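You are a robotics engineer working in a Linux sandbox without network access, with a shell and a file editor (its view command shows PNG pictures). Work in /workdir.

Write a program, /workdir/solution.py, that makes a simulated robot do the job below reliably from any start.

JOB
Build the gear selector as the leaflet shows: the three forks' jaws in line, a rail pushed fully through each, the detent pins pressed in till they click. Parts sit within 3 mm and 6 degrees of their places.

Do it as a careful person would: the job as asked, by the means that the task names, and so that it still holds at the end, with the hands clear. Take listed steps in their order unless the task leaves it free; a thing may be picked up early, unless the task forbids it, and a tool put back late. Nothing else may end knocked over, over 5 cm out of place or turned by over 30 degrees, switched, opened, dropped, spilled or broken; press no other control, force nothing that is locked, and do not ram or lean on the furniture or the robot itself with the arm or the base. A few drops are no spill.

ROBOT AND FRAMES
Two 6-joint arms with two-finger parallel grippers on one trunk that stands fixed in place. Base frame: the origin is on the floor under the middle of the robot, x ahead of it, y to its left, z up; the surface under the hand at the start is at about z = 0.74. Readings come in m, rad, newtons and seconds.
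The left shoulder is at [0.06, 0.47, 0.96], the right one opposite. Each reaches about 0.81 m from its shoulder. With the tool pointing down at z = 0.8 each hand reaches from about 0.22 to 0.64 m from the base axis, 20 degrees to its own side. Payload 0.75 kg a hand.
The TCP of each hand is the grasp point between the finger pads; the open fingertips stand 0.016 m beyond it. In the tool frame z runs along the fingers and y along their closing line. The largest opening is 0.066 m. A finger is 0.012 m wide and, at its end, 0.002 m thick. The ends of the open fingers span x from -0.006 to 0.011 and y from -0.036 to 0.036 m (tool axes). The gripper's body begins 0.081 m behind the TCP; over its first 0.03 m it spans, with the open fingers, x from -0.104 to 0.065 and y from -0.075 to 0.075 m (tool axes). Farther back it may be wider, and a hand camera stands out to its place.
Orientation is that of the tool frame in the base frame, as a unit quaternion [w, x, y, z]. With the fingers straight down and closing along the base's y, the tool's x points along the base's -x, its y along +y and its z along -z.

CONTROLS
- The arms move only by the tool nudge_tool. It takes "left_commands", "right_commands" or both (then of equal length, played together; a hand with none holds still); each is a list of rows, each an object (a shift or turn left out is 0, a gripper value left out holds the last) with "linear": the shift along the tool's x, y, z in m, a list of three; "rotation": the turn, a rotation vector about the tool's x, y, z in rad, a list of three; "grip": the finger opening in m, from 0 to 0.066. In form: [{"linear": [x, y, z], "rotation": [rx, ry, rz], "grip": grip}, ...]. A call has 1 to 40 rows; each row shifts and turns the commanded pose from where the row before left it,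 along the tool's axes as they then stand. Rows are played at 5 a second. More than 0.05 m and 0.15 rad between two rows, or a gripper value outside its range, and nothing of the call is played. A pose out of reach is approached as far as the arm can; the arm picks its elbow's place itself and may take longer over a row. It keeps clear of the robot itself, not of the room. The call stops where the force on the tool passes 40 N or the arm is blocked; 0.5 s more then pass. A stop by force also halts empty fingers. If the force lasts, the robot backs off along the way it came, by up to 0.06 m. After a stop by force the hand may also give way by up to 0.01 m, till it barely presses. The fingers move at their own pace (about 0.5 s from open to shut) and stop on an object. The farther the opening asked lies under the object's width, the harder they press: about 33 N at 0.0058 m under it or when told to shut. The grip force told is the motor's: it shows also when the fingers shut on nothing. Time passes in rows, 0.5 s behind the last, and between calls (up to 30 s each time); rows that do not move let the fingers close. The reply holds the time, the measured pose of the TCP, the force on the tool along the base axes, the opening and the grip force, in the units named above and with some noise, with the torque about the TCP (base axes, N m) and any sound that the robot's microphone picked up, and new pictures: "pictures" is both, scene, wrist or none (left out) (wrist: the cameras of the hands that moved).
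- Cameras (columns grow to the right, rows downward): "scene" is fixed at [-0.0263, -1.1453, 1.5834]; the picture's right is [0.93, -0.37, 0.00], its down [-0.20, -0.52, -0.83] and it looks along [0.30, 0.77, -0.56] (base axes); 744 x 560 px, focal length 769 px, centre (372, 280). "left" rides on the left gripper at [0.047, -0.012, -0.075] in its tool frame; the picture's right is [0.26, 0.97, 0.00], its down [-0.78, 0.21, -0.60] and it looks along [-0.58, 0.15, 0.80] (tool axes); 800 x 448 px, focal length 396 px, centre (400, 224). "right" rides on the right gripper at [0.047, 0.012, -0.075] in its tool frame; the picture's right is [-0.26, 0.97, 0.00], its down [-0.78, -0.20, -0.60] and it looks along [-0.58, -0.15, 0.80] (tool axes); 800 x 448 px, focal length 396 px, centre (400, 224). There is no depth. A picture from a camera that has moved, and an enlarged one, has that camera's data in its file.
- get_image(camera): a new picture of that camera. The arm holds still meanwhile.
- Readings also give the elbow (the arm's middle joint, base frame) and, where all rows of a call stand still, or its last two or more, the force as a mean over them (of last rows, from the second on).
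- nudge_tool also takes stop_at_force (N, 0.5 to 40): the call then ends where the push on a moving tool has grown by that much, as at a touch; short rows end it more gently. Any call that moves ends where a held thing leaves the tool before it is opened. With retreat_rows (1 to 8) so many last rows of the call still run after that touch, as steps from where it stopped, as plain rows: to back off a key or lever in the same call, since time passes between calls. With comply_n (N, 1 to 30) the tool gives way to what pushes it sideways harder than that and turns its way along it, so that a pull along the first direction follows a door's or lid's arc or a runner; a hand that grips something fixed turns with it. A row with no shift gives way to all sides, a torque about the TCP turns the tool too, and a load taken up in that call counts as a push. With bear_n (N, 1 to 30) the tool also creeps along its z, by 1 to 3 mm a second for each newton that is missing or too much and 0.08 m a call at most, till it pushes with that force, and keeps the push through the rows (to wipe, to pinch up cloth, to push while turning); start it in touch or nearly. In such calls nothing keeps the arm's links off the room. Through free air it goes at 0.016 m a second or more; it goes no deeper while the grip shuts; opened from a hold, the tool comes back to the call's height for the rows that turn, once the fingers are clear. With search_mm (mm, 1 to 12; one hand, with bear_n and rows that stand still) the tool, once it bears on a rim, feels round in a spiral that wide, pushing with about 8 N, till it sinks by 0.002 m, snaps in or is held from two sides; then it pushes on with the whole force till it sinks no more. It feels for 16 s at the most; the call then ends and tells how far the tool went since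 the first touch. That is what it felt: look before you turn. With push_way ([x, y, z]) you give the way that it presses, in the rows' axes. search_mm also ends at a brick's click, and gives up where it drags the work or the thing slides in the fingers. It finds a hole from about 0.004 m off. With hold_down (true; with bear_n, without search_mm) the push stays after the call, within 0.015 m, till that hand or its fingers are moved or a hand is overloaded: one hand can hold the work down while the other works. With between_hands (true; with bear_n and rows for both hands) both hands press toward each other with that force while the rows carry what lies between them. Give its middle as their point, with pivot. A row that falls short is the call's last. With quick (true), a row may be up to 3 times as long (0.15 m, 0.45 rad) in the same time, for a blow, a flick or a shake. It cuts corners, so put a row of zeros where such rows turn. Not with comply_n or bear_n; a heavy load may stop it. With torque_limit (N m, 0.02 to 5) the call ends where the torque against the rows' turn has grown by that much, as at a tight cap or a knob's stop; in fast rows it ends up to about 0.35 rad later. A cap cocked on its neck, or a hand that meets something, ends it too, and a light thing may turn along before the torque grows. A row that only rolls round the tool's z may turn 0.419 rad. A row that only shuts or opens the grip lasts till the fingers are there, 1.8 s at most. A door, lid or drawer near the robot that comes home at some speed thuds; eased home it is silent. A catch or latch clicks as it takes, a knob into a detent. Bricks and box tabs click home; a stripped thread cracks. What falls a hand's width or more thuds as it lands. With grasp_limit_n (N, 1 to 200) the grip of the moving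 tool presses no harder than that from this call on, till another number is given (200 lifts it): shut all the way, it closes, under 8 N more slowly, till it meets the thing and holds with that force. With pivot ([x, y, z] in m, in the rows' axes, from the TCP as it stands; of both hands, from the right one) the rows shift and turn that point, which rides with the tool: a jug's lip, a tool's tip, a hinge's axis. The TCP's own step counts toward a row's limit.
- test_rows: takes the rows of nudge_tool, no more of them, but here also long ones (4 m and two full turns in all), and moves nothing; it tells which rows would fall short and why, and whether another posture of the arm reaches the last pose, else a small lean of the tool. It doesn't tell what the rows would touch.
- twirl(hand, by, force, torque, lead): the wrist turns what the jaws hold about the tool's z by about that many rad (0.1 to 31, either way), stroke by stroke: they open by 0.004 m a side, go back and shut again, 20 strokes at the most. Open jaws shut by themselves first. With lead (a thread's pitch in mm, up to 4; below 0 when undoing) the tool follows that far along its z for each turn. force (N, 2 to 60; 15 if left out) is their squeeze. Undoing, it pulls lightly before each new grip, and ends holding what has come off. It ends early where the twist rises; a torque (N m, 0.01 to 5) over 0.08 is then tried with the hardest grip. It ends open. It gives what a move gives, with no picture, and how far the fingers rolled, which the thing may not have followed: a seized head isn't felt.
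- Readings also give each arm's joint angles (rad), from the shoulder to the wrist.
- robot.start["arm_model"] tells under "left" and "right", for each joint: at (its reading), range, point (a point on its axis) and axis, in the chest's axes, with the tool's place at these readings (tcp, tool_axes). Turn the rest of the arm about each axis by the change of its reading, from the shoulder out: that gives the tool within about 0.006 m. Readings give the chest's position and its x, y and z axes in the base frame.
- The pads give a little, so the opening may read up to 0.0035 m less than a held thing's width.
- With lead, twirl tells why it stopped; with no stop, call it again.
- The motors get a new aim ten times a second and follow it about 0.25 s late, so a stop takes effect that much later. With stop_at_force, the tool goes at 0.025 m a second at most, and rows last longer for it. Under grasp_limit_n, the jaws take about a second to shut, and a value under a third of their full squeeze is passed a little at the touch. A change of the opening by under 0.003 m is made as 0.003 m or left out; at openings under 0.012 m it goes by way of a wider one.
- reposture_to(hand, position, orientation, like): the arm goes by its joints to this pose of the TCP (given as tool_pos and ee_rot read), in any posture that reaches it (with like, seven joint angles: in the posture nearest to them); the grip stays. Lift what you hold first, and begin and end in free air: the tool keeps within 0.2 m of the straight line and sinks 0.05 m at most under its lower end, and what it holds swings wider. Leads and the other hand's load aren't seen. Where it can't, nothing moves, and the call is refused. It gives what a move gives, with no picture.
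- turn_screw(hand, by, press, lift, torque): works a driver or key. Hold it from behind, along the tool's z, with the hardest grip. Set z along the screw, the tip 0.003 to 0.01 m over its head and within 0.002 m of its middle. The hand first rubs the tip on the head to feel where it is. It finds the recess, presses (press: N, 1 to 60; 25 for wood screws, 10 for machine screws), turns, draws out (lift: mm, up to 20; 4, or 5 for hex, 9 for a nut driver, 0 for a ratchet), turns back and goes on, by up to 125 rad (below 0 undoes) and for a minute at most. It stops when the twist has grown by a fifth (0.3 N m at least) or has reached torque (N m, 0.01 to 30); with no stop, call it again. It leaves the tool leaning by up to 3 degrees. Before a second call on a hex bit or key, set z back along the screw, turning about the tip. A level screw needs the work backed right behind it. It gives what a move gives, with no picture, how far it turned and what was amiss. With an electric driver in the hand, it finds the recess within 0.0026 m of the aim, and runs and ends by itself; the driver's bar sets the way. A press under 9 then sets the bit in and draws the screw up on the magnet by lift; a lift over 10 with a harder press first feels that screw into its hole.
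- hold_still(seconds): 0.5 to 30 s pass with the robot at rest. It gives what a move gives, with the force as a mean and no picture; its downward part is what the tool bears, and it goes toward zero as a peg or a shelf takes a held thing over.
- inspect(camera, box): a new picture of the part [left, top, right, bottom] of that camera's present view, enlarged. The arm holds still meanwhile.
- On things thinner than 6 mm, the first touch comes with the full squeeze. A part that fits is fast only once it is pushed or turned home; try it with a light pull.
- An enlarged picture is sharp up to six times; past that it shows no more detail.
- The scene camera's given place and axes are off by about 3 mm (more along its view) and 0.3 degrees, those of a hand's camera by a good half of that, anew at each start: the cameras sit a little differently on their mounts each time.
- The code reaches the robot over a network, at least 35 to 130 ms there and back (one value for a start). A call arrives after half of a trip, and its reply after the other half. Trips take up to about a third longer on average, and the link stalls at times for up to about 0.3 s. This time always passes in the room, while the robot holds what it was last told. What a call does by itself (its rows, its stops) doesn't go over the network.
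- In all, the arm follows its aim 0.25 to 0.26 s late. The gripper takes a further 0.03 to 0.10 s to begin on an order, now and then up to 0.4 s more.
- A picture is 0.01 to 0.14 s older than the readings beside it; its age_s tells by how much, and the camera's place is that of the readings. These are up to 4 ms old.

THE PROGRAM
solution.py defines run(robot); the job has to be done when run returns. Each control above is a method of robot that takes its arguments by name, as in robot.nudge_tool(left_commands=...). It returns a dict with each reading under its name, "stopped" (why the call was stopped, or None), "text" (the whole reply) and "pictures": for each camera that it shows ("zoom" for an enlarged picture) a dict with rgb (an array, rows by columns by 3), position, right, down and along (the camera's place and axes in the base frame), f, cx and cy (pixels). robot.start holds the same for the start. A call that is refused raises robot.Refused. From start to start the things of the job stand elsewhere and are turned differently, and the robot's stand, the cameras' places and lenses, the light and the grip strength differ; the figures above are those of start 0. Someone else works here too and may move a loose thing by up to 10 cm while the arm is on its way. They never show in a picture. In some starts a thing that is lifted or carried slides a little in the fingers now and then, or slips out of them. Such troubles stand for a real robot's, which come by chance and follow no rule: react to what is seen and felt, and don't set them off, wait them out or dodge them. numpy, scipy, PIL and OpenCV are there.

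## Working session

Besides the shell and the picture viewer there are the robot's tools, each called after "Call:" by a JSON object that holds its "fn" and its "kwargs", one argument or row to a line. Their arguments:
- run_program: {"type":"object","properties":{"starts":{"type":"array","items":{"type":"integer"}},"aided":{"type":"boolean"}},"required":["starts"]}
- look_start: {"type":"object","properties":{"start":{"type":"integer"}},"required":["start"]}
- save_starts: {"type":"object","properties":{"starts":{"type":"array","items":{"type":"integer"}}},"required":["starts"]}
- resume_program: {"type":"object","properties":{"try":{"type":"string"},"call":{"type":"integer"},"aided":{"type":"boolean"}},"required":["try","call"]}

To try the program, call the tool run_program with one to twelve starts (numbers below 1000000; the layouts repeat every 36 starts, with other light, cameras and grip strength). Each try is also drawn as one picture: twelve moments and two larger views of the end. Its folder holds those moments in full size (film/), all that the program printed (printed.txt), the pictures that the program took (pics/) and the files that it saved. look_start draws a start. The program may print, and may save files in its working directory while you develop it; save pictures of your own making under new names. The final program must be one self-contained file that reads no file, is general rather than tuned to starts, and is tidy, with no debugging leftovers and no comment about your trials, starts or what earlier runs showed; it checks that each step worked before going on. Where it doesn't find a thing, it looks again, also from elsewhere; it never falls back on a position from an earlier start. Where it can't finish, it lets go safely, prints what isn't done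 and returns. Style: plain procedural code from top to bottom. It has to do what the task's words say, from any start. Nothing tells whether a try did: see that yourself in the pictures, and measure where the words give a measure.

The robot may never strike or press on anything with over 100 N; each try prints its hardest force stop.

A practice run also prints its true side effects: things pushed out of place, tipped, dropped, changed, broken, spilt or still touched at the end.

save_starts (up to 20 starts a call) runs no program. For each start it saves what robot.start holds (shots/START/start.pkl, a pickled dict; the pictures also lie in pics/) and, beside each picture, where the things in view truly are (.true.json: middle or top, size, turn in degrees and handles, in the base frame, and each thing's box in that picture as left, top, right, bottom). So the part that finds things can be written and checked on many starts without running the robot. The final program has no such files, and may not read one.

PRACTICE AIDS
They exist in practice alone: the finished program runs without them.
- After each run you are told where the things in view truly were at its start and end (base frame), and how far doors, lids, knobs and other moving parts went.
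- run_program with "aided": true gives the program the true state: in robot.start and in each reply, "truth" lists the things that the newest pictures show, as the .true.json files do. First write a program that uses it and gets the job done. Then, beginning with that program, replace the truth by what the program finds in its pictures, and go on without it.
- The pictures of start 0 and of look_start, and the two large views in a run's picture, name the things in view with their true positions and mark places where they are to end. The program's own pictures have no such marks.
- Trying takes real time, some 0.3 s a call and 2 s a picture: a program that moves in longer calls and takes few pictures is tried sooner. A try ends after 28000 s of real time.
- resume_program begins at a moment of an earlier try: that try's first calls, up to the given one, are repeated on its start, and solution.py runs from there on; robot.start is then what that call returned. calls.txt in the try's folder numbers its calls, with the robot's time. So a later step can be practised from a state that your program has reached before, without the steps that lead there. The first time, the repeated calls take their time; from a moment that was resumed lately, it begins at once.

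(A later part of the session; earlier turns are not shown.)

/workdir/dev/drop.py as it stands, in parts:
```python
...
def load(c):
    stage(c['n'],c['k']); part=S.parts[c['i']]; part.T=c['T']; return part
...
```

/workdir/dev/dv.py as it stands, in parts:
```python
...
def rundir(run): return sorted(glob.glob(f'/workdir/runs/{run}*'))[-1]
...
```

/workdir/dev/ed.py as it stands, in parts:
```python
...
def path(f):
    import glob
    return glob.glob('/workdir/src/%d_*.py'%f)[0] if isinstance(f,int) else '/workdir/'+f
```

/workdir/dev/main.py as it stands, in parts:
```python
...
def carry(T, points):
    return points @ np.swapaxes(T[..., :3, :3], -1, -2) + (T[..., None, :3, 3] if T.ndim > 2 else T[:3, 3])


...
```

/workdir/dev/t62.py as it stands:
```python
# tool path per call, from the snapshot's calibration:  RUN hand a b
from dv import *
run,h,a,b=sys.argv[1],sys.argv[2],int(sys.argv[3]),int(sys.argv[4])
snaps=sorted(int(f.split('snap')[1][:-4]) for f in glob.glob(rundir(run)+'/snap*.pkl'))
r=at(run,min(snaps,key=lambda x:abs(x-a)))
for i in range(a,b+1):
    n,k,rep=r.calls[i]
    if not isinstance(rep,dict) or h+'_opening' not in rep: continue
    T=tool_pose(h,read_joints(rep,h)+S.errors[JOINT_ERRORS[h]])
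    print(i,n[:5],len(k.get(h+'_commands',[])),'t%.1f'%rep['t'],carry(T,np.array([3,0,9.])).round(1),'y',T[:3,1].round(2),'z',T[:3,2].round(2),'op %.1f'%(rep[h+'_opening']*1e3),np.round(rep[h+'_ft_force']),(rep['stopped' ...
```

```bash
cd /workdir/dev; export OMP_NUM_THREADS=1 OPENBLAS_NUM_THREADS=1; sed -n '/MOVE 756/,/examined 848/p' ../runs/032_start120/log.txt | grep -v "view call\|  step" | cut -c1-150; python3 t62.py 032_start120 right 794 803 | cut -c1-150; sed -n '/MOVE 1056/,/SURVEY/p' ../runs/032_start120/log.txt | grep -v "view call" | cut -c1-130 | tail -14; grep "examined.*pin" ../runs/032_start120/log.txt | head -3
```

```text
MOVE 756 rai r RELAY c6.6(0.7+0.6) w12 tilt 0/0 cpu 188
  refit 761 rail q 0.49 n 175 doubt 2.32 [ 0.9  0.  -2.4 -0.1  4.9 -0. ] r0.58 r0.41
TROUBLE in take_hold 761 the rail lies otherwise than planned
  refit 777 rail q 0.18 n 440 doubt 0.42 [-2.4 -1.6  1.4 -0.1  1.8  0. ] s0.24 s0.14 r0.24 r0.06
  refit 777 rail q 0.58 n 474 doubt 0.34 [-1.2  0.2  2.2  0.1 -4.8  0. ] s0.64 s0.56 r0.56 r0.57
 examined 777 rail [  58.8 -240.4    8. ] [-0.04  1.   -0.01] short None 
MOVE 777 rai r RELAY c6.6(0.7+0.6) w12 tilt 0/0 cpu 198
  refit 782 rail q 0.47 n 181 doubt 2.29 [ 0.2  0.1 -0.   0.1 -0.5  0. ] r0.59 r0.32
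 crept 794 take_hold left -0.7
 grip 795 right 0 -> 11.0
TROUBLE in set_down 798 the right arm was stopped: stopped in row 18 (right hand): the arm was blocked; the commanded pose is now the measured one
  measure_held 804 rail q 0.26 n 48 doubt 2.86 [-2.2  0.9  5.1  0.   9.5 -1.9] r0.26
  measure_held 810 rail q 0.09 n 260 doubt 0.52 [-1.4  1.3  1.6 -0.  -0.9 -1.3] r0.20 l0.08 l0.04
  measure_held 810 rail q 0.13 n 308 doubt 0.53 [-14.    2.7   7.9   0.1  11.2   0.9] r0.35 l0.02 l0.02
  measure_held 810 rail q 0.16 n 230 doubt 0.50 [-8.5 -0.   8.1  0.  19.9  0.2] r0.32 l0.03 l0.03
  measure_held 810 rail q 0.15 n 215 doubt 0.56 [ 5.6 -0.9 10.6  0.  20.4  0.1] r0.33 l0.00 l0.02
  measure_held 810 rail q 0.15 n 209 doubt 0.52 [-10.    0.2   8.7   0.2  23.7   1. ] r0.30 l0.03 l0.03
  measure_held 815 rail q 0.07 n 408 doubt 0.49 [-1.3  1.2  1.7  0.  -1.  -1.2] r0.15 l0.08 l0.04 l0.01 l0.11
  measure_held 815 rail q 0.16 n 429 doubt 0.41 [-11.5   1.   12.    0.   12.    0.1] r0.43 l0.02 l0.02 l0.13 l0.19
  measure_held 815 rail q 0.16 n 404 doubt 0.44 [-14.2   3.1  -0.8   0.1  15.6   0.7] r0.41 l0.02 l0.04 l0.14 l0.13
  measure_held 815 rail q 0.14 n 427 doubt 0.45 [-4.3  0.9 10.3  0.  11.9  0. ] r0.44 l0.02 l0.03 l0.11 l0.14
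  measure_held 815 rail q 0.13 n 341 doubt 0.46 [-15.4  -0.1  10.6   0.1  20.9   0.6] r0.30 l0.02 l0.02 l0.06 l0.15
  measure_held 821 rail q 0.08 n 543 doubt 0.34 [ 2.3  0.7  1.1  0.  -0.9 -1.2] r0.15 l0.08 l0.04 l0.01 l0.11 l0.01 l0.36
  measure_held 821 rail q 0.16 n 579 doubt 0.26 [-10.4  -0.2  10.9  -0.   11.9  -0. ] r0.39 l0.02 l0.02 l0.13 l0.16 l0.09 l0.45
  measure_held 821 rail q 0.15 n 539 doubt 0.28 [-14.2   1.9  -1.8   0.1  15.6   0.4] r0.36 l0.02 l0.05 l0.14 l0.10 l0.20 l0.10
  measure_held 821 rail q 0.19 n 611 doubt 0.26 [2.3 2.1 9.4 0.  8.8 0.5] r0.38 l0.02 l0.02 l0.35 l0.18 l0.28 l0.16
  measure_held 821 rail q 0.13 n 590 doubt 0.29 [ 1.1  0.9  8.2  0.  11.8  0. ] r0.41 l0.02 l0.02 l0.12 l0.12 l0.10 l0.11
 crept 830 feed_in left 3.1
 crept 833 feed_in left 5.5
 grip 835 right 22 -> 22.0
  refit 848 rail q 0.39 n 554 doubt 0.35 [-1.7  2.5 -0.3  0.3  1.6  0. ] s0.37 s0.33 r0.43 r0.44
  refit 848 rail q 0.42 n 547 doubt 0.35 [-0.8  3.2 -3.9  0.4  1.6  1.6] s0.38 s0.36 r0.45 r0.48
 examined 848 rail [-132.2 -156.2    7. ] [-0.28  0.96 -0.01] short None 
794 nudge 2 t1305.1 [  56.8 -172.4    9.4] y [ 1.    0.03 -0.  ] z [-0. -0. -1.] op 30.0 [-5. -5.  2.]  
795 nudge 3 t1306.5 [  57.1 -172.3    9.4] y [1.   0.03 0.  ] z [ 0. -0. -1.] op 11.0 [-1. -0.  5.]  
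796 nudge 9 t1308.9 [  59.6 -172.3   44.7] y [ 1.    0.03 -0.  ] z [-0.  0. -1.] op 11.4 [ 0. -0. -7.]  
797 nudge 40 t1313.3 [  20.5 -215.6   56.8] y [ 0.35  0.94 -0.  ] z [-0.05  0.02 -1.  ] op 25.8 [-13.  -7.   1.] stopped in row 18 (right hand): the a
798 repos 0 t1316.3 [  16.5 -215.9   52.5] y [ 0.38  0.92 -0.02] z [-0.07  0.01 -1.  ] op 23.6 [-4. -0.  2.]  
799 nudge 21 t1321.3 [-154.9  -90.6   48.6] y [ 0.95  0.3  -0.  ] z [ 0.   -0.02 -1.  ] op 11.0 [2. 2. 2.]  
800 hold_ 0 t1322.4 [-155.   -90.9   48.3] y [ 0.95  0.3  -0.  ] z [ 0.01 -0.02 -1.  ] op 11.0 [0. 2. 2.]  
802 hold_ 0 t1323.5 [-155.1  -91.2   47.9] y [ 0.95  0.3  -0.  ] z [ 0.   -0.02 -1.  ] op 11.0 [-0.  2.  1.]  
    step 1064 behind 0.0 left 22.6 side [ 0.3  0.1 -0.2] rot [-4. -3. -3.] F [1. 1. 2.] 
    step 1065 behind 0.0 left 19.0 side [ 0.5 -0.3 -0.3] rot [-3. -4. -4.] F [1. 0. 2.] 
    step 1066 behind 0.0 left 14.3 side [ 0.2 -0.2 -0.1] rot [-1. -3. -4.] F [ 2. -0.  2.] 
    step 1067 behind 0.0 left 9.7 side [-0.3 -0.   0.2] rot [ 0. -0. -4.] F [ 2. -1.  2.] 
    step 1068 behind 0.0 left 6.0 side [-0.6  0.6  0.3] rot [ 0. -0. -4.] F [2. 0. 2.] 
    step 1069 behind 0.0 left 3.9 side [ 0.3 -0.6 -0.1] rot [-1. -5. -4.] F [1. 1. 2.] 
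    step 1070 behind 0.0 left -0.6 side [-0.1 -0.4  0.2] rot [-0. -4. -4.] F [ 2. -0.  3.] 
 crept 1070 take_hold left -0.6
 grip 1071 left 0 -> 0.0
 grip 1072 left 36 -> 36.1
TROUBLE in take_hold 1073 the fingers didn't close well on the pin
  refit 1088 pin q 0.01 n 236 doubt 0.87 [-0.4 -0.4  0.1  0.6 -0.2  0. ] s0.01 l0.01
TROUBLE in examine 1088 the pin isn't where it was
SURVEY 1089
 examined 86 pin [-94.8 117.9   9.3] [-0.5  -0.87 -0.01] short None 
 examined 98 pin [ -8.5 142.3   9.2] [-0.53  0.85  0.01] short None 
 examined 111 pin [ 18.3 352.    9.1] [-0.96 -0.27  0.  ] short None 
```

```bash
cd /workdir; python3 - <<'E'
import glob,re,pickle,sys
sys.path.insert(0,'/workdir/dev')
from dv import *
rows=[]
for f in sorted(glob.glob('/workdir/runs/0[23]*/log.txt')):
    L=open(f).read().split('\n'); cur=None
    for l in L:
        m=re.match(r'MOVE (\d+) rai (\w)( RELAY)? c([\d.]+)\(([\d.]+)\+([\d.]+)\) w(\d+) tilt (\S+)',l)
        if m: cur=[f.split('/')[3],m[1],bool(m[3]),round(float(m[4])-float(m[5])-float(m[6]),1),m[8],[]]; rows.append(cur)
        elif l.startswith(('MOVE','PUSH')): cur=None
        m=re.match(r'  measure_held (\d+) rail q ([\d.]+) n \d+ doubt \S+ \[(.*)\]',l)
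        if m and cur: cur[5].append((int(m[1]),float(m[2]),float(m[3].split()[4])))
for r in rows:
    if r[5]:
        first=sorted({x[0] for x in r[5]})[:2]; b=[max((x for x in r[5] if x[0]==c),key=lambda x:x[1]) for c in first]
        r[5]=[(x[1],x[2]) for x in b]
import collections
D=collections.defaultdict(list)
for r in rows:
    if r[5]: D[('R' if r[2] else 'H',r[3] if not r[2] else 0)].append('%.1f'%(r[5][0][1]*(r[5][0][0]>.35)+r[5][-1][1]) if not r[2] else '%s/%s:%s'%(r[0][4:],r[1],r[5]))
for k,v in sorted(D.items()): print(k,*v)
E
```

```text
('H', -0.1) -0.6 -0.4 -0.8 0.3
('H', 0.0) 0.7 -0.3 -0.3 0.5 -1.0 0.6 -0.1 -3.8 -0.8 0.5 0.1 0.1 -0.3 0.2 0.4 -0.5
('H', 0.1) 0.5
('H', 0.7) 0.1
('H', 0.8) 0.5 -0.8 0.1 -0.5 0.7 -0.1 -0.7 -0.2 -0.7 -1.0 -0.5 1.2 -0.7 -0.4 -0.3
('H', 0.9) -1.0 1.0 -1.0
('R', 0) start102/767:[(0.13, 1.6), (0.34, 8.5)] start102/888:[(0.4, 1.1), (0.43, 1.9)] start118/155:[(0.33, 1.8), (0.28, 0.9)] start120/777:[(0.26, 9.5), (0.16, 19.9)] start123/848:[(0.32, 0.8), (0.42, -0.7)]
```

```bash
cd /workdir/dev; export OMP_NUM_THREADS=1 OPENBLAS_NUM_THREADS=1; python3 - <<'E'
from dv import *
import re
for run,call in (('031_start102',767),('031_start102',888),('032_start118',155),('032_start120',777),('032_start123',848)):
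    snaps=sorted(int(f.split('snap')[1][:-4]) for f in glob.glob(rundir(run)+'/snap*.pkl')); s=min(x for x in snaps if x>call)
    st=pickle.load(open(rundir(run)+'/snap%d.pkl'%s,'rb')); h={'l':'left','r':'right'}[re.search(r'MOVE %d rai (\w)'%call,open(rundir(run)+'/log.txt').read())[1]]
    g=st['arm'][h].planned_grasp; print(run,call,carry(g.T,np.array([3,0,11])).round(1),g.T[:3,2].round(2),g.cost)
E
sed -n '/MOVE 767/,/MOVE 888/p' ../runs/031_start102/log.txt | grep -v "view call\|  step\|refit" | cut -c1-130 | head -30
```

```text
031_start102 767 [-1.7  0.  47. ] [0.87 0.   0.5 ] 0.8
031_start102 888 [-1.   0.  69.7] [0.97 0.   0.26] 0
032_start118 155 [-1.   0.  70.3] [ 0.97  0.   -0.26] 0
032_start120 777 [  0.5   0.  180. ] [1. 0. 0.] 4.0
032_start123 848 [-1.   0.  47.7] [0.97 0.   0.26] 0.8
MOVE 767 rai l RELAY c4.6(1.4+1.2) w12 tilt 29/30 cpu 159
 crept 782 take_hold left -0.6
 grip 783 left 0 -> 11.0
  measure_held 792 rail q 0.13 n 206 doubt 3.16 [-2.  -0.3 -1.7  0.1  1.6  0.3] l0.45 s0.07 s0.05
  measure_held 797 rail q 0.17 n 401 doubt 0.72 [-2.5  0.9  0.6  0.2  1.2  0.4] l0.42 s0.08 s0.06 r0.34 r0.14
  measure_held 797 rail q 0.34 n 389 doubt 0.52 [-0.7 -0.4 -0.9 -0.1  8.5 -0.1] l0.52 s0.44 s0.31 r0.40 r0.25
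  measure_held 797 rail q 0.27 n 407 doubt 0.58 [-6.9  0.1  5.8 -0.1  8.3 -0.1] l0.30 s0.42 s0.23 r0.34 r0.19
  measure_held 797 rail q 0.29 n 393 doubt 0.54 [ 3.5 -0.  -1.4 -0.1  8.5 -0.1] l0.34 s0.47 s0.22 r0.39 r0.20
  measure_held 797 rail q 0.19 n 411 doubt 0.66 [ 4.8  0.6  4.5 -0.1  8.5 -0.1] l0.16 s0.10 s0.16 r0.31 r0.23
  measure_held 802 rail q 0.20 n 616 doubt 0.48 [-2.1  0.4 -0.9 -0.1  2.5 -0.2] l0.45 s0.10 s0.05 r0.24 r0.09 r0.35 r0.29
  measure_held 802 rail q 0.33 n 582 doubt 0.41 [-0.3  0.  -0.3 -0.1  8.5 -0.2] l0.52 s0.45 s0.31 r0.37 r0.24 r0.32 r0.32
  measure_held 802 rail q 0.22 n 600 doubt 0.53 [ 4.9  0.6  4.9 -0.1  8.2 -0.1] l0.17 s0.08 s0.15 r0.34 r0.22 r0.32 r0.31
  measure_held 802 rail q 0.26 n 575 doubt 0.57 [-1.8  0.3  4.2 -0.2  9.8 -0.2] l0.46 s0.23 s0.13 r0.27 r0.19 r0.36 r0.35
  measure_held 802 rail q 0.32 n 581 doubt 0.42 [-0.4  0.3  0.1 -0.2  8.6 -0.3] l0.53 s0.44 s0.31 r0.34 r0.20 r0.32 r0.32
  measure_held 807 rail q 0.23 n 828 doubt 0.40 [-1.9  0.3 -0.9 -0.1  2.5 -0.2] l0.43 s0.11 s0.05 r0.24 r0.09 r0.36 r0.29 r0.36 r0
  measure_held 807 rail q 0.28 n 753 doubt 0.49 [-1.2  0.3  3.8 -0.2  9.7 -0.2] l0.46 s0.24 s0.12 r0.27 r0.19 r0.36 r0.35 r0.36 r0
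  measure_held 807 rail q 0.25 n 780 doubt 0.52 [ 4.9  0.6  5.1 -0.1  8.1 -0.2] l0.17 s0.07 s0.14 r0.34 r0.21 r0.34 r0.32 r0.33 r0
  measure_held 807 rail q 0.32 n 768 doubt 0.40 [ 1.5  0.6  1.7 -0.2  8.6 -0.2] l0.28 s0.48 s0.29 r0.27 r0.21 r0.36 r0.34 r0.35 r0
  measure_held 807 rail q 0.25 n 809 doubt 0.47 [ 3.8  0.8  5.8 -0.1  5.1 -0.2] l0.20 s0.13 s0.14 r0.30 r0.17 r0.36 r0.34 r0.35 r0
TROUBLE in set_down 808 the rail has slid too far in the fingers
  measure_held 816 rail q 0.52 n 227 doubt 4.13 [-1.9 -0.4 -0.7  1.4  0.9  1.8] l0.24 s0.64 s0.56
  measure_held 822 rail q 0.52 n 384 doubt 0.66 [-2.1 -0.4  1.  -1.3  2.9 -1.5] l0.46 s0.63 s0.55 r0.52 r0.43
  measure_held 827 rail q 0.50 n 545 doubt 0.50 [-0.1 -0.1 -0.1  0.   0.1  0. ] l0.46 s0.63 s0.53 r0.52 r0.44 r0.52 r0.45
  measure_held 832 rail q 0.49 n 711 doubt 0.44 [-0.1 -0.  -0.1  0.1 -0.   0.1] l0.46 s0.61 s0.50 r0.54 r0.45 r0.53 r0.45 r0.52 r0
  measure_held 840 rail q 0.57 n 234 doubt 2.42 [ 0.4 -0.3 -1.   0.4 -0.7  0.5] l0.48 s0.64 s0.56
  measure_held 844 rail q 0.51 n 304 doubt 0.75 [ 0.3  0.2  0.3 -0.3  0.5 -0.4] l0.50 s0.63 s0.55 r0.33
  measure_held 848 rail q 0.47 n 376 doubt 0.65 [ 0.2  0.   0.2 -0.   0.1 -0. ] l0.50 s0.63 s0.54 r0.35 r0.33
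  measure_held 852 rail q 0.45 n 452 doubt 0.58 [ 0.1 -0.  -0.2  0.   0.   0. ] l0.52 s0.63 s0.52 r0.35 r0.33 r0.36
 crept 862 feed_in left 0.0
 crept 864 feed_in left 3.5
```

```bash
cd /workdir; ls; wc -l src/*.py; cat solution.py; cat dev/build.sh; nproc; free -m
```

```text
dev
pics
runs
shots
solution.py
src
start0
tmp
   176 src/10_base.py
   207 src/20_models.py
   257 src/30_vision.py
   254 src/40_motion.py
   206 src/50_paths.py
   275 src/60_find.py
   301 src/70_plan.py
   286 src/80_steps.py
   185 src/90_run.py
  2147 total
import os; os.environ['OMP_NUM_THREADS']=os.environ['OPENBLAS_NUM_THREADS']='1'
import sys; sys.path.insert(0,'/workdir/dev'); import dv
run=dv.wrap(dv.gated)
#!/bin/bash
cat /workdir/src/*.py > /workdir/dev/main.py
2
               total        used        free      shared  buff/cache   available
Mem:            3984         391        3190          13         658        3592
Swap:              0           0           0
```

```bash
cd /workdir; cat src/10_base.py src/20_models.py
```

```text
"""Builds the gear selector: three forks, then three rails, then three detent pins.

Lengths are in mm and angles in rad. The world frame is the housing's: its origin lies on the bench under
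the middle of the black plate, y runs along the rails towards the pin holes, z is up. The housing and the
racks serve as a calibration target, from which the arms' joint errors and the cameras' places are found.
"""
import heapq
from contextlib import contextmanager, suppress
from functools import cache
from itertools import product
from types import SimpleNamespace as Record

import cv2
import numpy as np
from numpy.linalg import inv, norm
from scipy.spatial.transform import Rotation

HANDS = ("left", "right")
OTHER = {"left": "right", "right": "left"}
X, Y, Z = np.eye(3)
DEG = np.pi / 180
S = Record()  # all that is known during one run


class Trouble(Exception):
    """A step that could not be done as planned."""


# ---------------------------------------------------------------------------------------------- geometry

def unit(v):
    return v / np.maximum(norm(v, axis=-1, keepdims=True), 1e-12)


def pose(p=(0, 0, 0), R=np.eye(3)):
    T = np.eye(4)
    T[:3, :3], T[:3, 3] = R, p
    return T


def shift(x=0.0, y=0.0, z=0.0):
    return pose((x, y, z))


def turn(axis, angle):
    """The turn about coordinate axis 0, 1 or 2; an array of angles gives an array of poses."""
    i, j = (axis + 1) % 3, (axis + 2) % 3
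    T = np.zeros(np.shape(angle) + (4, 4))
    T[..., axis, axis] = T[..., 3, 3] = 1
    T[..., i, i] = T[..., j, j] = np.cos(angle)
    T[..., j, i] = np.sin(angle)
    T[..., i, j] = -np.sin(angle)
    return T


def from_twist(x):
    return pose(x[:3], Rotation.from_rotvec(x[3:]).as_matrix())


def to_twist(T):
    return np.r_[T[:3, 3], Rotation.from_matrix(T[:3, :3]).as_rotvec()]


def adjoint(T):
    """Carries a small twist from the frame T into the frame that T is given in."""
    R = T[:3, :3]
    return np.block([[R, np.cross(T[:3, 3], R.T).T], [np.zeros((3, 3)), R]])


def carry(T, points):
    return points @ np.swapaxes(T[..., :3, :3], -1, -2) + (T[..., None, :3, 3] if T.ndim > 2 else T[:3, 3])


def along_z(p, z, y):
    """The pose at p with its z along z and its y as near to y as can be."""
    z = unit(np.asarray(z, float))
    x = unit(np.cross(y, z) + 1e-9 * X)
    return pose(p, np.c_[x, np.cross(z, x), z])


def box(x0, x1, y0, y1, z0, z1):
    """One box as a set of boxes. Each has five rows: its three axes, its middle, its half sizes."""
    low, high = np.array([x0, y0, z0], float), np.array([x1, y1, z1], float)
    return np.array([[X, Y, Z, (low + high) / 2, abs(high - low) / 2]])


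def carry_boxes(T, boxes):
    out = boxes.copy()
    out[:, :4] = boxes[:, :4] @ T[:3, :3].T
    out[:, 3] += T[:3, 3]
    return out


def box_coordinates(points, boxes):
    axes = boxes[:, :3].reshape(-1, 3)
    middles = (axes * np.repeat(boxes[:, 3], 3, axis=0)).sum(1)
    return (points @ axes.T - middles).reshape(points.shape[:-1] + (len(boxes), 3))


def box_distance(points, boxes):
    """The distance from each point to the nearest box, below 0 inside one."""
    q = abs(box_coordinates(points, boxes)) - boxes[:, 4]
    return (norm(np.maximum(q, 0), axis=-1) + np.minimum(q.max(-1), 0)).min(-1)


def hidden(points, eye, boxes):
    """Which points a box hides from the eye."""
    if not len(boxes) or not len(points):
        return np.zeros(len(points), bool)
    start = box_coordinates(points, boxes)
    way = box_coordinates(eye, boxes) - start + 1e-9
    middle, half = -start / way, boxes[:, 4] / abs(way)
    enter, leave = (middle - half).max(2), (middle + half).min(2)
    return ((enter < leave) & (leave > 0) & (enter < 1)).any(1)


# -------------------------------------------------------------------------------------------------- arms

BENCH_HEIGHT = 740.0
SHOULDER = {"left": np.array([60.0, 470.0, 959.9]), "right": np.array([60.0, -470.0, 959.9])}
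JOINT_SIGN = {"left": np.array([-1, 1, 1, -1, 1, -1]), "right": np.ones(6)}
JOINT_INDEX = [0, 1, 3, 4, 5, 6]
UPPER_ARM, FOREARM, HAND_LENGTH, ELBOW_BEND = 305.9, 300.1, 199.7, 0.1959
JOINT_LOW = np.array([-2.2, -1.7, 0.40, -3.0, 0.2, -3.0])
JOINT_HIGH = np.array([2.2, 1.24, 2.95, 3.0, 2.15, 3.0])


def links(hand, q):
    """Base-frame poses of the turret, upper arm, forearm, wrist and tool; q may hold many postures."""
    turret = pose(SHOULDER[hand]) @ turn(2, q[..., 0])
    upper = turret @ turn(1, q[..., 1] + ELBOW_BEND)
    fore = upper @ shift(z=UPPER_ARM) @ turn(1, q[..., 2] - ELBOW_BEND)
    wrist = fore @ shift(z=FOREARM) @ turn(2, q[..., 3])
    tool = wrist @ turn(1, q[..., 4]) @ turn(2, q[..., 5]) @ shift(z=HAND_LENGTH)
    return turret, upper, fore, wrist, tool


def joint_twists(frames):
    """Each joint's axis as a column: the twist that a unit turn of it gives to the rest of the arm."""
    turret, upper, fore, wrist, tool = frames
    axes = np.array([turret[:3, 2], upper[:3, 1], fore[:3, 1], wrist[:3, 2], wrist[:3, 1], tool[:3, 2]])
    points = np.array([T[:3, 3] for T in (turret, upper, fore, wrist, wrist, wrist)])
    return np.c_[np.cross(points, axes), axes].T


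def solve_joints(hand, T):
    """The posture for one or many base-frame tool poses; past full stretch the elbow comes out straight."""
    w = T[..., :3, 3] - HAND_LENGTH * T[..., :3, 2] - SHOULDER[hand]
    waist = np.arctan2(w[..., 1], w[..., 0])
    cosine = ((w * w).sum(-1) - UPPER_ARM ** 2 - FOREARM ** 2) / (2 * UPPER_ARM * FOREARM)
    bend = np.arccos(np.clip(cosine, -1, 1))
    lean = (np.arctan2(norm(w[..., :2], axis=-1), w[..., 2])
            - np.arctan2(FOREARM * np.sin(bend), UPPER_ARM + FOREARM * np.cos(bend)))
    M = turn(1, -lean - bend) @ turn(2, -waist) @ T
    return np.stack([waist, lean - ELBOW_BEND, bend + ELBOW_BEND, np.arctan2(M[..., 1, 2], M[..., 0, 2]),
                     np.arccos(np.clip(M[..., 2, 2], -1, 1)), np.arctan2(M[..., 2, 1], -M[..., 2, 0])], -1)


def tool_pose(hand, q=None):
    """The tool's true world pose, at the true posture q or as the arm stands."""
    return S.base @ links(hand, posture(hand) if q is None else q)[-1]


def posture(hand):
    return S.arm[hand].reading + S.errors[JOINT_ERRORS[hand]]


def posture_for(hand, T):
    return solve_joints(hand, inv(S.base) @ T)


def in_range(hand, q):
    reading = q - S.errors[JOINT_ERRORS[hand]]
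    return ((reading > JOINT_LOW + 0.06) & (reading < JOINT_HIGH - 0.06)).all(-1)


# ------------------------------------------------------------------------------------------------ models
# An edge sample has six rows: its place, its direction, the normals of the two faces that meet there, the
# side that is known to be brighter, and (1, 0, 0) if it shows only as an outline.

NOTHING = np.zeros(3)


def line_edges(a, b, normals=(NOTHING, NOTHING), bright=NOTHING, smooth=False, trim=0.0, step=3.0):
    a, b = np.array(a, float), np.array(b, float)
    length = norm(b - a)
    count = max(1, round((length - 2 * trim) / step))
    spots = trim + (np.arange(count) + 0.5) / count * (length - 2 * trim)
    return [(a + s * unit(b - a), unit(b - a), *normals, bright, smooth * X) for s in spots]


def circle_edges(middle, normal, radius, bright=0, count=16):
    rays = [np.cos(a) * X + np.sin(a) * np.cross(normal, X) for a in np.arange(count) * 2 * np.pi / count]
    return [(middle + radius * r, np.cross(normal, r), normal, normal, bright * r, NOTHING) for r in rays]


def rectangle_edges(x0, x1, y0, y1, z, bright=0, trim=2.0):
    corners = [(x0, y0, z), (x1, y0, z), (x1, y1, z), (x0, y1, z)]
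    return [e for k, out in enumerate((-Y, X, Y, -X))
            for e in line_edges(corners[k], corners[(k + 1) % 4], bright=bright * out, trim=trim)]


def loft_edges(rings, step=2.0):
    """The convex edges of a solid that runs through rings of corners, counterclockwise about its axis."""
    rings = np.array(rings, float)
    ahead = np.roll(rings, -1, axis=1)
    axis = unit(rings[-1].mean(0) - rings[0].mean(0))
    sides = unit(np.cross(ahead[:-1] - rings[:-1], rings[1:] - rings[:-1]))
    faces = np.concatenate([[0 * rings[0] - axis], sides, [0 * rings[0] + axis]])
    found = []
    for k, m in np.ndindex(rings.shape[:2]):
        found.append((rings[k, m], ahead[k, m], faces[k, m], faces[k + 1, m], -1))
        if k < len(sides):
            found.append((rings[k, m], rings[k + 1, m], sides[k, m - 1], sides[k, m], 1))
    return [e for a, b, n1, n2, sense in found if sense * np.cross(n1, n2) @ (b - a) > 1e-6
            for e in line_edges(a, b, (n1, n2), smooth=n1 @ n2 > 0.9, step=step)]


def slab_edges(outline, half):
    """A solid with this outline in x and z, reaching so far to both sides in y."""
    return loft_edges([[(x, y, z) for x, z in outline] for y in (half, -half)])


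def round_edges(profile, step=2.0):
    """A solid of revolution about z from its (z, radius) corners."""
    angles = np.arange(24) * 2 * np.pi / 24
    return loft_edges([np.c_[r * np.cos(angles), r * np.sin(angles), 0 * angles + z] for z, r in profile], step)


def make_model(edges, boxes, core=1.0, **more):
    """The boxes hold the thing; shrunk, and narrowed to the core of a round thing, they hide what is behind.

    A part also has a middle, a key point that goes in first, and details (place, radius) worth a close look.
    """
    boxes = np.concatenate(boxes)
    screens = boxes.copy()
    screens[:, 4] = np.maximum(screens[:, 4] * (core, core, 1) - 0.4, 0.1)
    return Record(edges=np.array(edges), boxes=boxes, screens=screens, **more)


FLOOR, BORE_HEIGHT, BRIDGE_TOP, POCKET_TOP, RACK_HEIGHT = 20.0, 40.0, 60.0, 28.0, 21.5
WALL_FACE, PIN_ROW = -101.8, 70.0
LANES = (-38.0, 0.0, 38.0)
POCKET_ROWS = (22.0, -20.0, -62.0)


def fixture_model():
    """The housing on its plate, with the three racks beside it."""
    edges, boxes = [], []

    def block(x0, x1, y0, y1, z0, z1, trim=2.0, foot=0, posts=False):
        boxes.append(box(x0, x1, y0, y1, z0, z1))
        edges.extend(rectangle_edges(x0, x1, y0, y1, z1, trim=trim))
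        if foot is not None:
            edges.extend(rectangle_edges(x0, x1, y0, y1, max(z0, 0.5), foot, trim))
        for x, y in product((x0, x1), (y0, y1)) if posts else ():
            edges.extend(line_edges((x, y, z0), (x, y, z1), trim=trim))

    def pocket(x0, x1, y0, y1, z0, z1, wall=3.0):
        edges.extend(rectangle_edges(x0, x1, y0, y1, z1) + rectangle_edges(x0, x1, y0, y1, z0)
                     + rectangle_edges(x0 + wall, x1 - wall, y0 + wall, y1 - wall, z1 - 1.2, trim=1.5))
        boxes.extend([box(x0, x0 + wall, y0, y1, z0, z1), box(x1 - wall, x1, y0, y1, z0, z1),
                      box(x0, x1, y0, y0 + wall, z0, z1), box(x0, x1, y1 - wall, y1, z0, z1)])

    block(-75.8, 75.8, -121.8, 121.8, 0, 12.1, foot=1, posts=True)
    block(-64, 64, -107.1, 101.1, 12.1, 19.9, trim=6, foot=-1)
    block(-57.9, 57.9, WALL_FACE, -88.2, FLOOR, 54.8, trim=4, posts=True)
    block(-57.9, 57.9, 82.8, 95.8, FLOOR, 60.1, trim=4, posts=True)
    block(-57.9, 57.9, 58, 82.8, 49.2, 60.1, trim=4, posts=True)
    for side in (-1, 1):
        block(*sorted((side * 57.5, side * 60.6)), -88.2, 82.8, FLOOR, 29.8, trim=4)
        for y in (-114, 114):
            edges += circle_edges(np.array([side * 68, y, 14.8]), Z, 4.0, -1, 8)
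        for y in (-60, 55):
            edges += circle_edges(np.array([side * 70, y, 18.9]), Z, 3.0, 0, 8)
            boxes.append(box(side * 62, side * 75, y - 6, y + 6, 12, 19))
    for x in LANES:
        edges += circle_edges(np.array([x, PIN_ROW, 59.4]), Z, 6.1, 1)
        for y, normal in ((WALL_FACE, -Y), (-88.2, Y), (95.8, Y)):
            edges += circle_edges(np.array([x, y, BORE_HEIGHT]), normal, 7.6)
    for (x0, x1), y in zip(((-57.2, -4.7), (-19.2, 19.2), (4.7, 57.2)), POCKET_ROWS):
        pocket(x0, x1, y - 15.3, y + 15.3, FLOOR, POCKET_TOP)

    block(1, 169, 173.1, 247, 0, 4.1, foot=None)
    for x, y1 in ((25, 225.8), (85, 240.3), (145, 240.3)):
        pocket(x - 15.5, x + 15.5, 187, y1, 4.1, 12.5)
    for x, y in product((55, 115), (179, 239)):
        edges += circle_edges(np.array([x, y, 6.8]), Z, 3.2, 0, 6)
    block(-68.1, -32, 153.1, 297.2, 0, 16, trim=3, posts=True)
    for y in (177, 225, 273):
        edges += circle_edges(np.array([-50, y, 16]), Z, 6.5, 1)
    block(70, 190, -340, -190, 0, 3.8, foot=None)
    for y in (-213, -317.3):
        boxes.append(box(72, 188, y - 5, y + 5, 3.8, 16))
        for x0, x1 in ((72, 81.2), (94.8, 123.2), (136.8, 165.2), (178.8, 188)):
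            block(x0, x1, y - 5, y + 5, 16, 21.3, trim=1, foot=None)
    return make_model(edges, boxes)


def fork_model(crank):
    """Origin under the hub, y along the bore, z up; the jaws stand crank mm towards x."""
    edges = slab_edges([(-15.9, 0), (15.9, 0), (15.9, 23.7), (12, 32), (-12, 32), (-15.9, 23.7)], 11.6)
    boxes = [box(-16, 16, -11.7, 11.7, 0, 24), box(-12, 12, -11.7, 11.7, 24, 32)]
    for side in (-1, 1):
        edges += circle_edges(np.array([0, side * 11.6, BORE_HEIGHT - FLOOR]), side * Y, 7.8)
        x0, x1 = sorted((crank + side * 28.2, crank + side * 38.8))
        edges += slab_edges([(x0, 92.4), (x1, 92.4), (x1, 109.9), (x0, 109.9)], 6.0)
        boxes.append(box(x0, x1, -6, 6, 92.4, 110))
    arc = np.linspace(-84, 84, 13) * DEG
    edges += slab_edges([(crank + r * np.sin(a), 96.1 - r * np.cos(a)) for r, angles in ((38, arc), (30, arc[::-1])) for a in angles], 5.0)
    boxes += [carry_boxes(shift(crank, 0, 96.1) @ turn(1, -a), box(-8, 8, -5, 5, -38, -30)) for a in arc[1::2]]
    if crank:
        edges += slab_edges([(-12, 32), (12.5, 32), (31.3, 58.7), (9.5, 71.7)], 5.0)
        edges += slab_edges([(15.9, 0), (31, 0), (31, 7.2), (15.9, 7.2)], 11.6)
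        boxes += [carry_boxes(shift(0.5, 0, 32) @ turn(1, 30 * DEG), box(-11, 11, -5, 5, -5, 38)), box(16, 31, -11.7, 11.7, 0, 7.2)]
    else:
        edges += slab_edges([(-10.8, 32), (10.8, 32), (10.8, 61), (-10.8, 61)], 5.0)
        boxes.append(box(-10.8, 10.8, -5, 5, 32, 62))
    edges = np.array(edges)
    outside = [box_distance(edges[:, 0] + edges[:, k], np.concatenate(boxes)) > 0.1 for k in (2, 3)]
    middle = np.array([crank * 0.7, 0, 58])
    return make_model(edges[outside[0] & outside[1]], boxes, round=False, middle=middle, key=NOTHING, details=[(middle, 72)])


RAIL_LENGTH, KNOB_LENGTH, PIN_LENGTH, HEAD_LENGTH = 225.0, 25.0, 27.5, 12.0


def rail_model():
    """Origin at the knob's free end, z towards the tip."""
    profile = [(0, 7.5), (1.5, 9), (KNOB_LENGTH - 1, 9), (KNOB_LENGTH, 8), (KNOB_LENGTH, 6), (191.5, 6), (194.5, 4.2), (198.5, 4.2),
               (201.5, 6), (RAIL_LENGTH - 6, 6), (RAIL_LENGTH, 3.5)]
    return make_model(round_edges(profile, 3.0), [box(-9, 9, -9, 9, 0, KNOB_LENGTH), box(-6, 6, -6, 6, KNOB_LENGTH, RAIL_LENGTH)],
                      core=0.75, round=True, middle=RAIL_LENGTH / 2 * Z, key=RAIL_LENGTH * Z, details=[(32 * Z, 45), (193 * Z, 45)])


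def pin_model():
    """Origin on top of the head, z towards the tip."""
    profile = [(0, 8), (1, 9), (HEAD_LENGTH, 9), (HEAD_LENGTH, 6), (23.5, 6), (24.5, 5)]
    return make_model(round_edges(profile, 1.0), [box(-9, 9, -9, 9, 0, HEAD_LENGTH), box(-6, 6, -6, 6, HEAD_LENGTH, PIN_LENGTH - 2)],
                      core=0.75, round=True, middle=10.0 * Z, key=PIN_LENGTH * Z, details=[(12 * Z, 30)])


def leaflet_model():
    """Origin in the middle of the card's lower edge, x away from the reader."""
    lean = turn(1, 30 * DEG)
    card = lean @ turn(1, -90 * DEG)
    edges = np.array(rectangle_edges(6, 303, -210, 210, 2, bright=-1, trim=5))[::2] @ card[:3, :3].T
    return make_model(edges, [carry_boxes(lean, box(-1, 40, -213, 213, 0, 306)), box(30, 195, -213, 213, 0, 60)])


LEAFLET = leaflet_model()
FIXTURES = fixture_model()
MODELS = {"cranked fork": fork_model(38.0), "straight fork": fork_model(0.0), "rail": rail_model(), "pin": pin_model()}
KNOB = Record(edges=MODELS["rail"].edges[MODELS["rail"].edges[:, 0, 2] <= KNOB_LENGTH], screens=MODELS["rail"].screens)


# A finger's section at some z of the tool: its x from and to, and its two faces beyond the opening.
FINGER_PROFILE = np.array([(-72, -21, 22, 8, 30), (-46, -28, 30, 6, 30), (-33, -23, 21, 5, 25), (-20, -17, 17.5, 3.5, 18),
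                           (0, -9, 13, 0.5, 8), (16, -3, 9.5, 0, 3)])
HAND_BOXES = np.concatenate([box(-19, 19, -76, 76, -98, -72), box(19, 63, -27, 27, -96, -72), box(-107, -35, -22, 22, -136, -96),
                             box(-35, 15, -22, 22, -131, -98), box(-32, 32, -32, 32, -225, -131)])
LINK_BOXES = (box(-70, 70, -70, 70, -130, 30), box(-45, 45, -45, 45, 0, UPPER_ARM + 20), box(-32, 32, -32, 32, -20, FOREARM))


def finger_section(z):
    return [np.interp(z, FINGER_PROFILE[:, 0], column) for column in FINGER_PROFILE[:, 1:].T]


def finger_boxes(opening):
    """The fingers in the tool frame, in slices from the tip to the root."""
    boxes, levels = [], (16, 10, 3, -5, -14, -24, -35, -48, -72)
    for side, (z0, z1) in product((-1, 1), zip(levels, levels[1:])):
        x0, x1, inner, outer = finger_section(max(z1, -46))
        boxes.append(box(x0, x1, side * (opening / 2 + inner - 1), side * (opening / 2 + outer), z0, z1))
    return np.concatenate(boxes)


def arm_boxes(hand, q=None):
    frames = links(hand, posture(hand) if q is None else q)
    gripper = np.concatenate([HAND_BOXES, finger_boxes(S.arm[hand].opening)])
    return np.concatenate([carry_boxes(S.base @ T, b) for T, b in zip(frames[:3] + frames[4:], LINK_BOXES + (gripper,))])
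```

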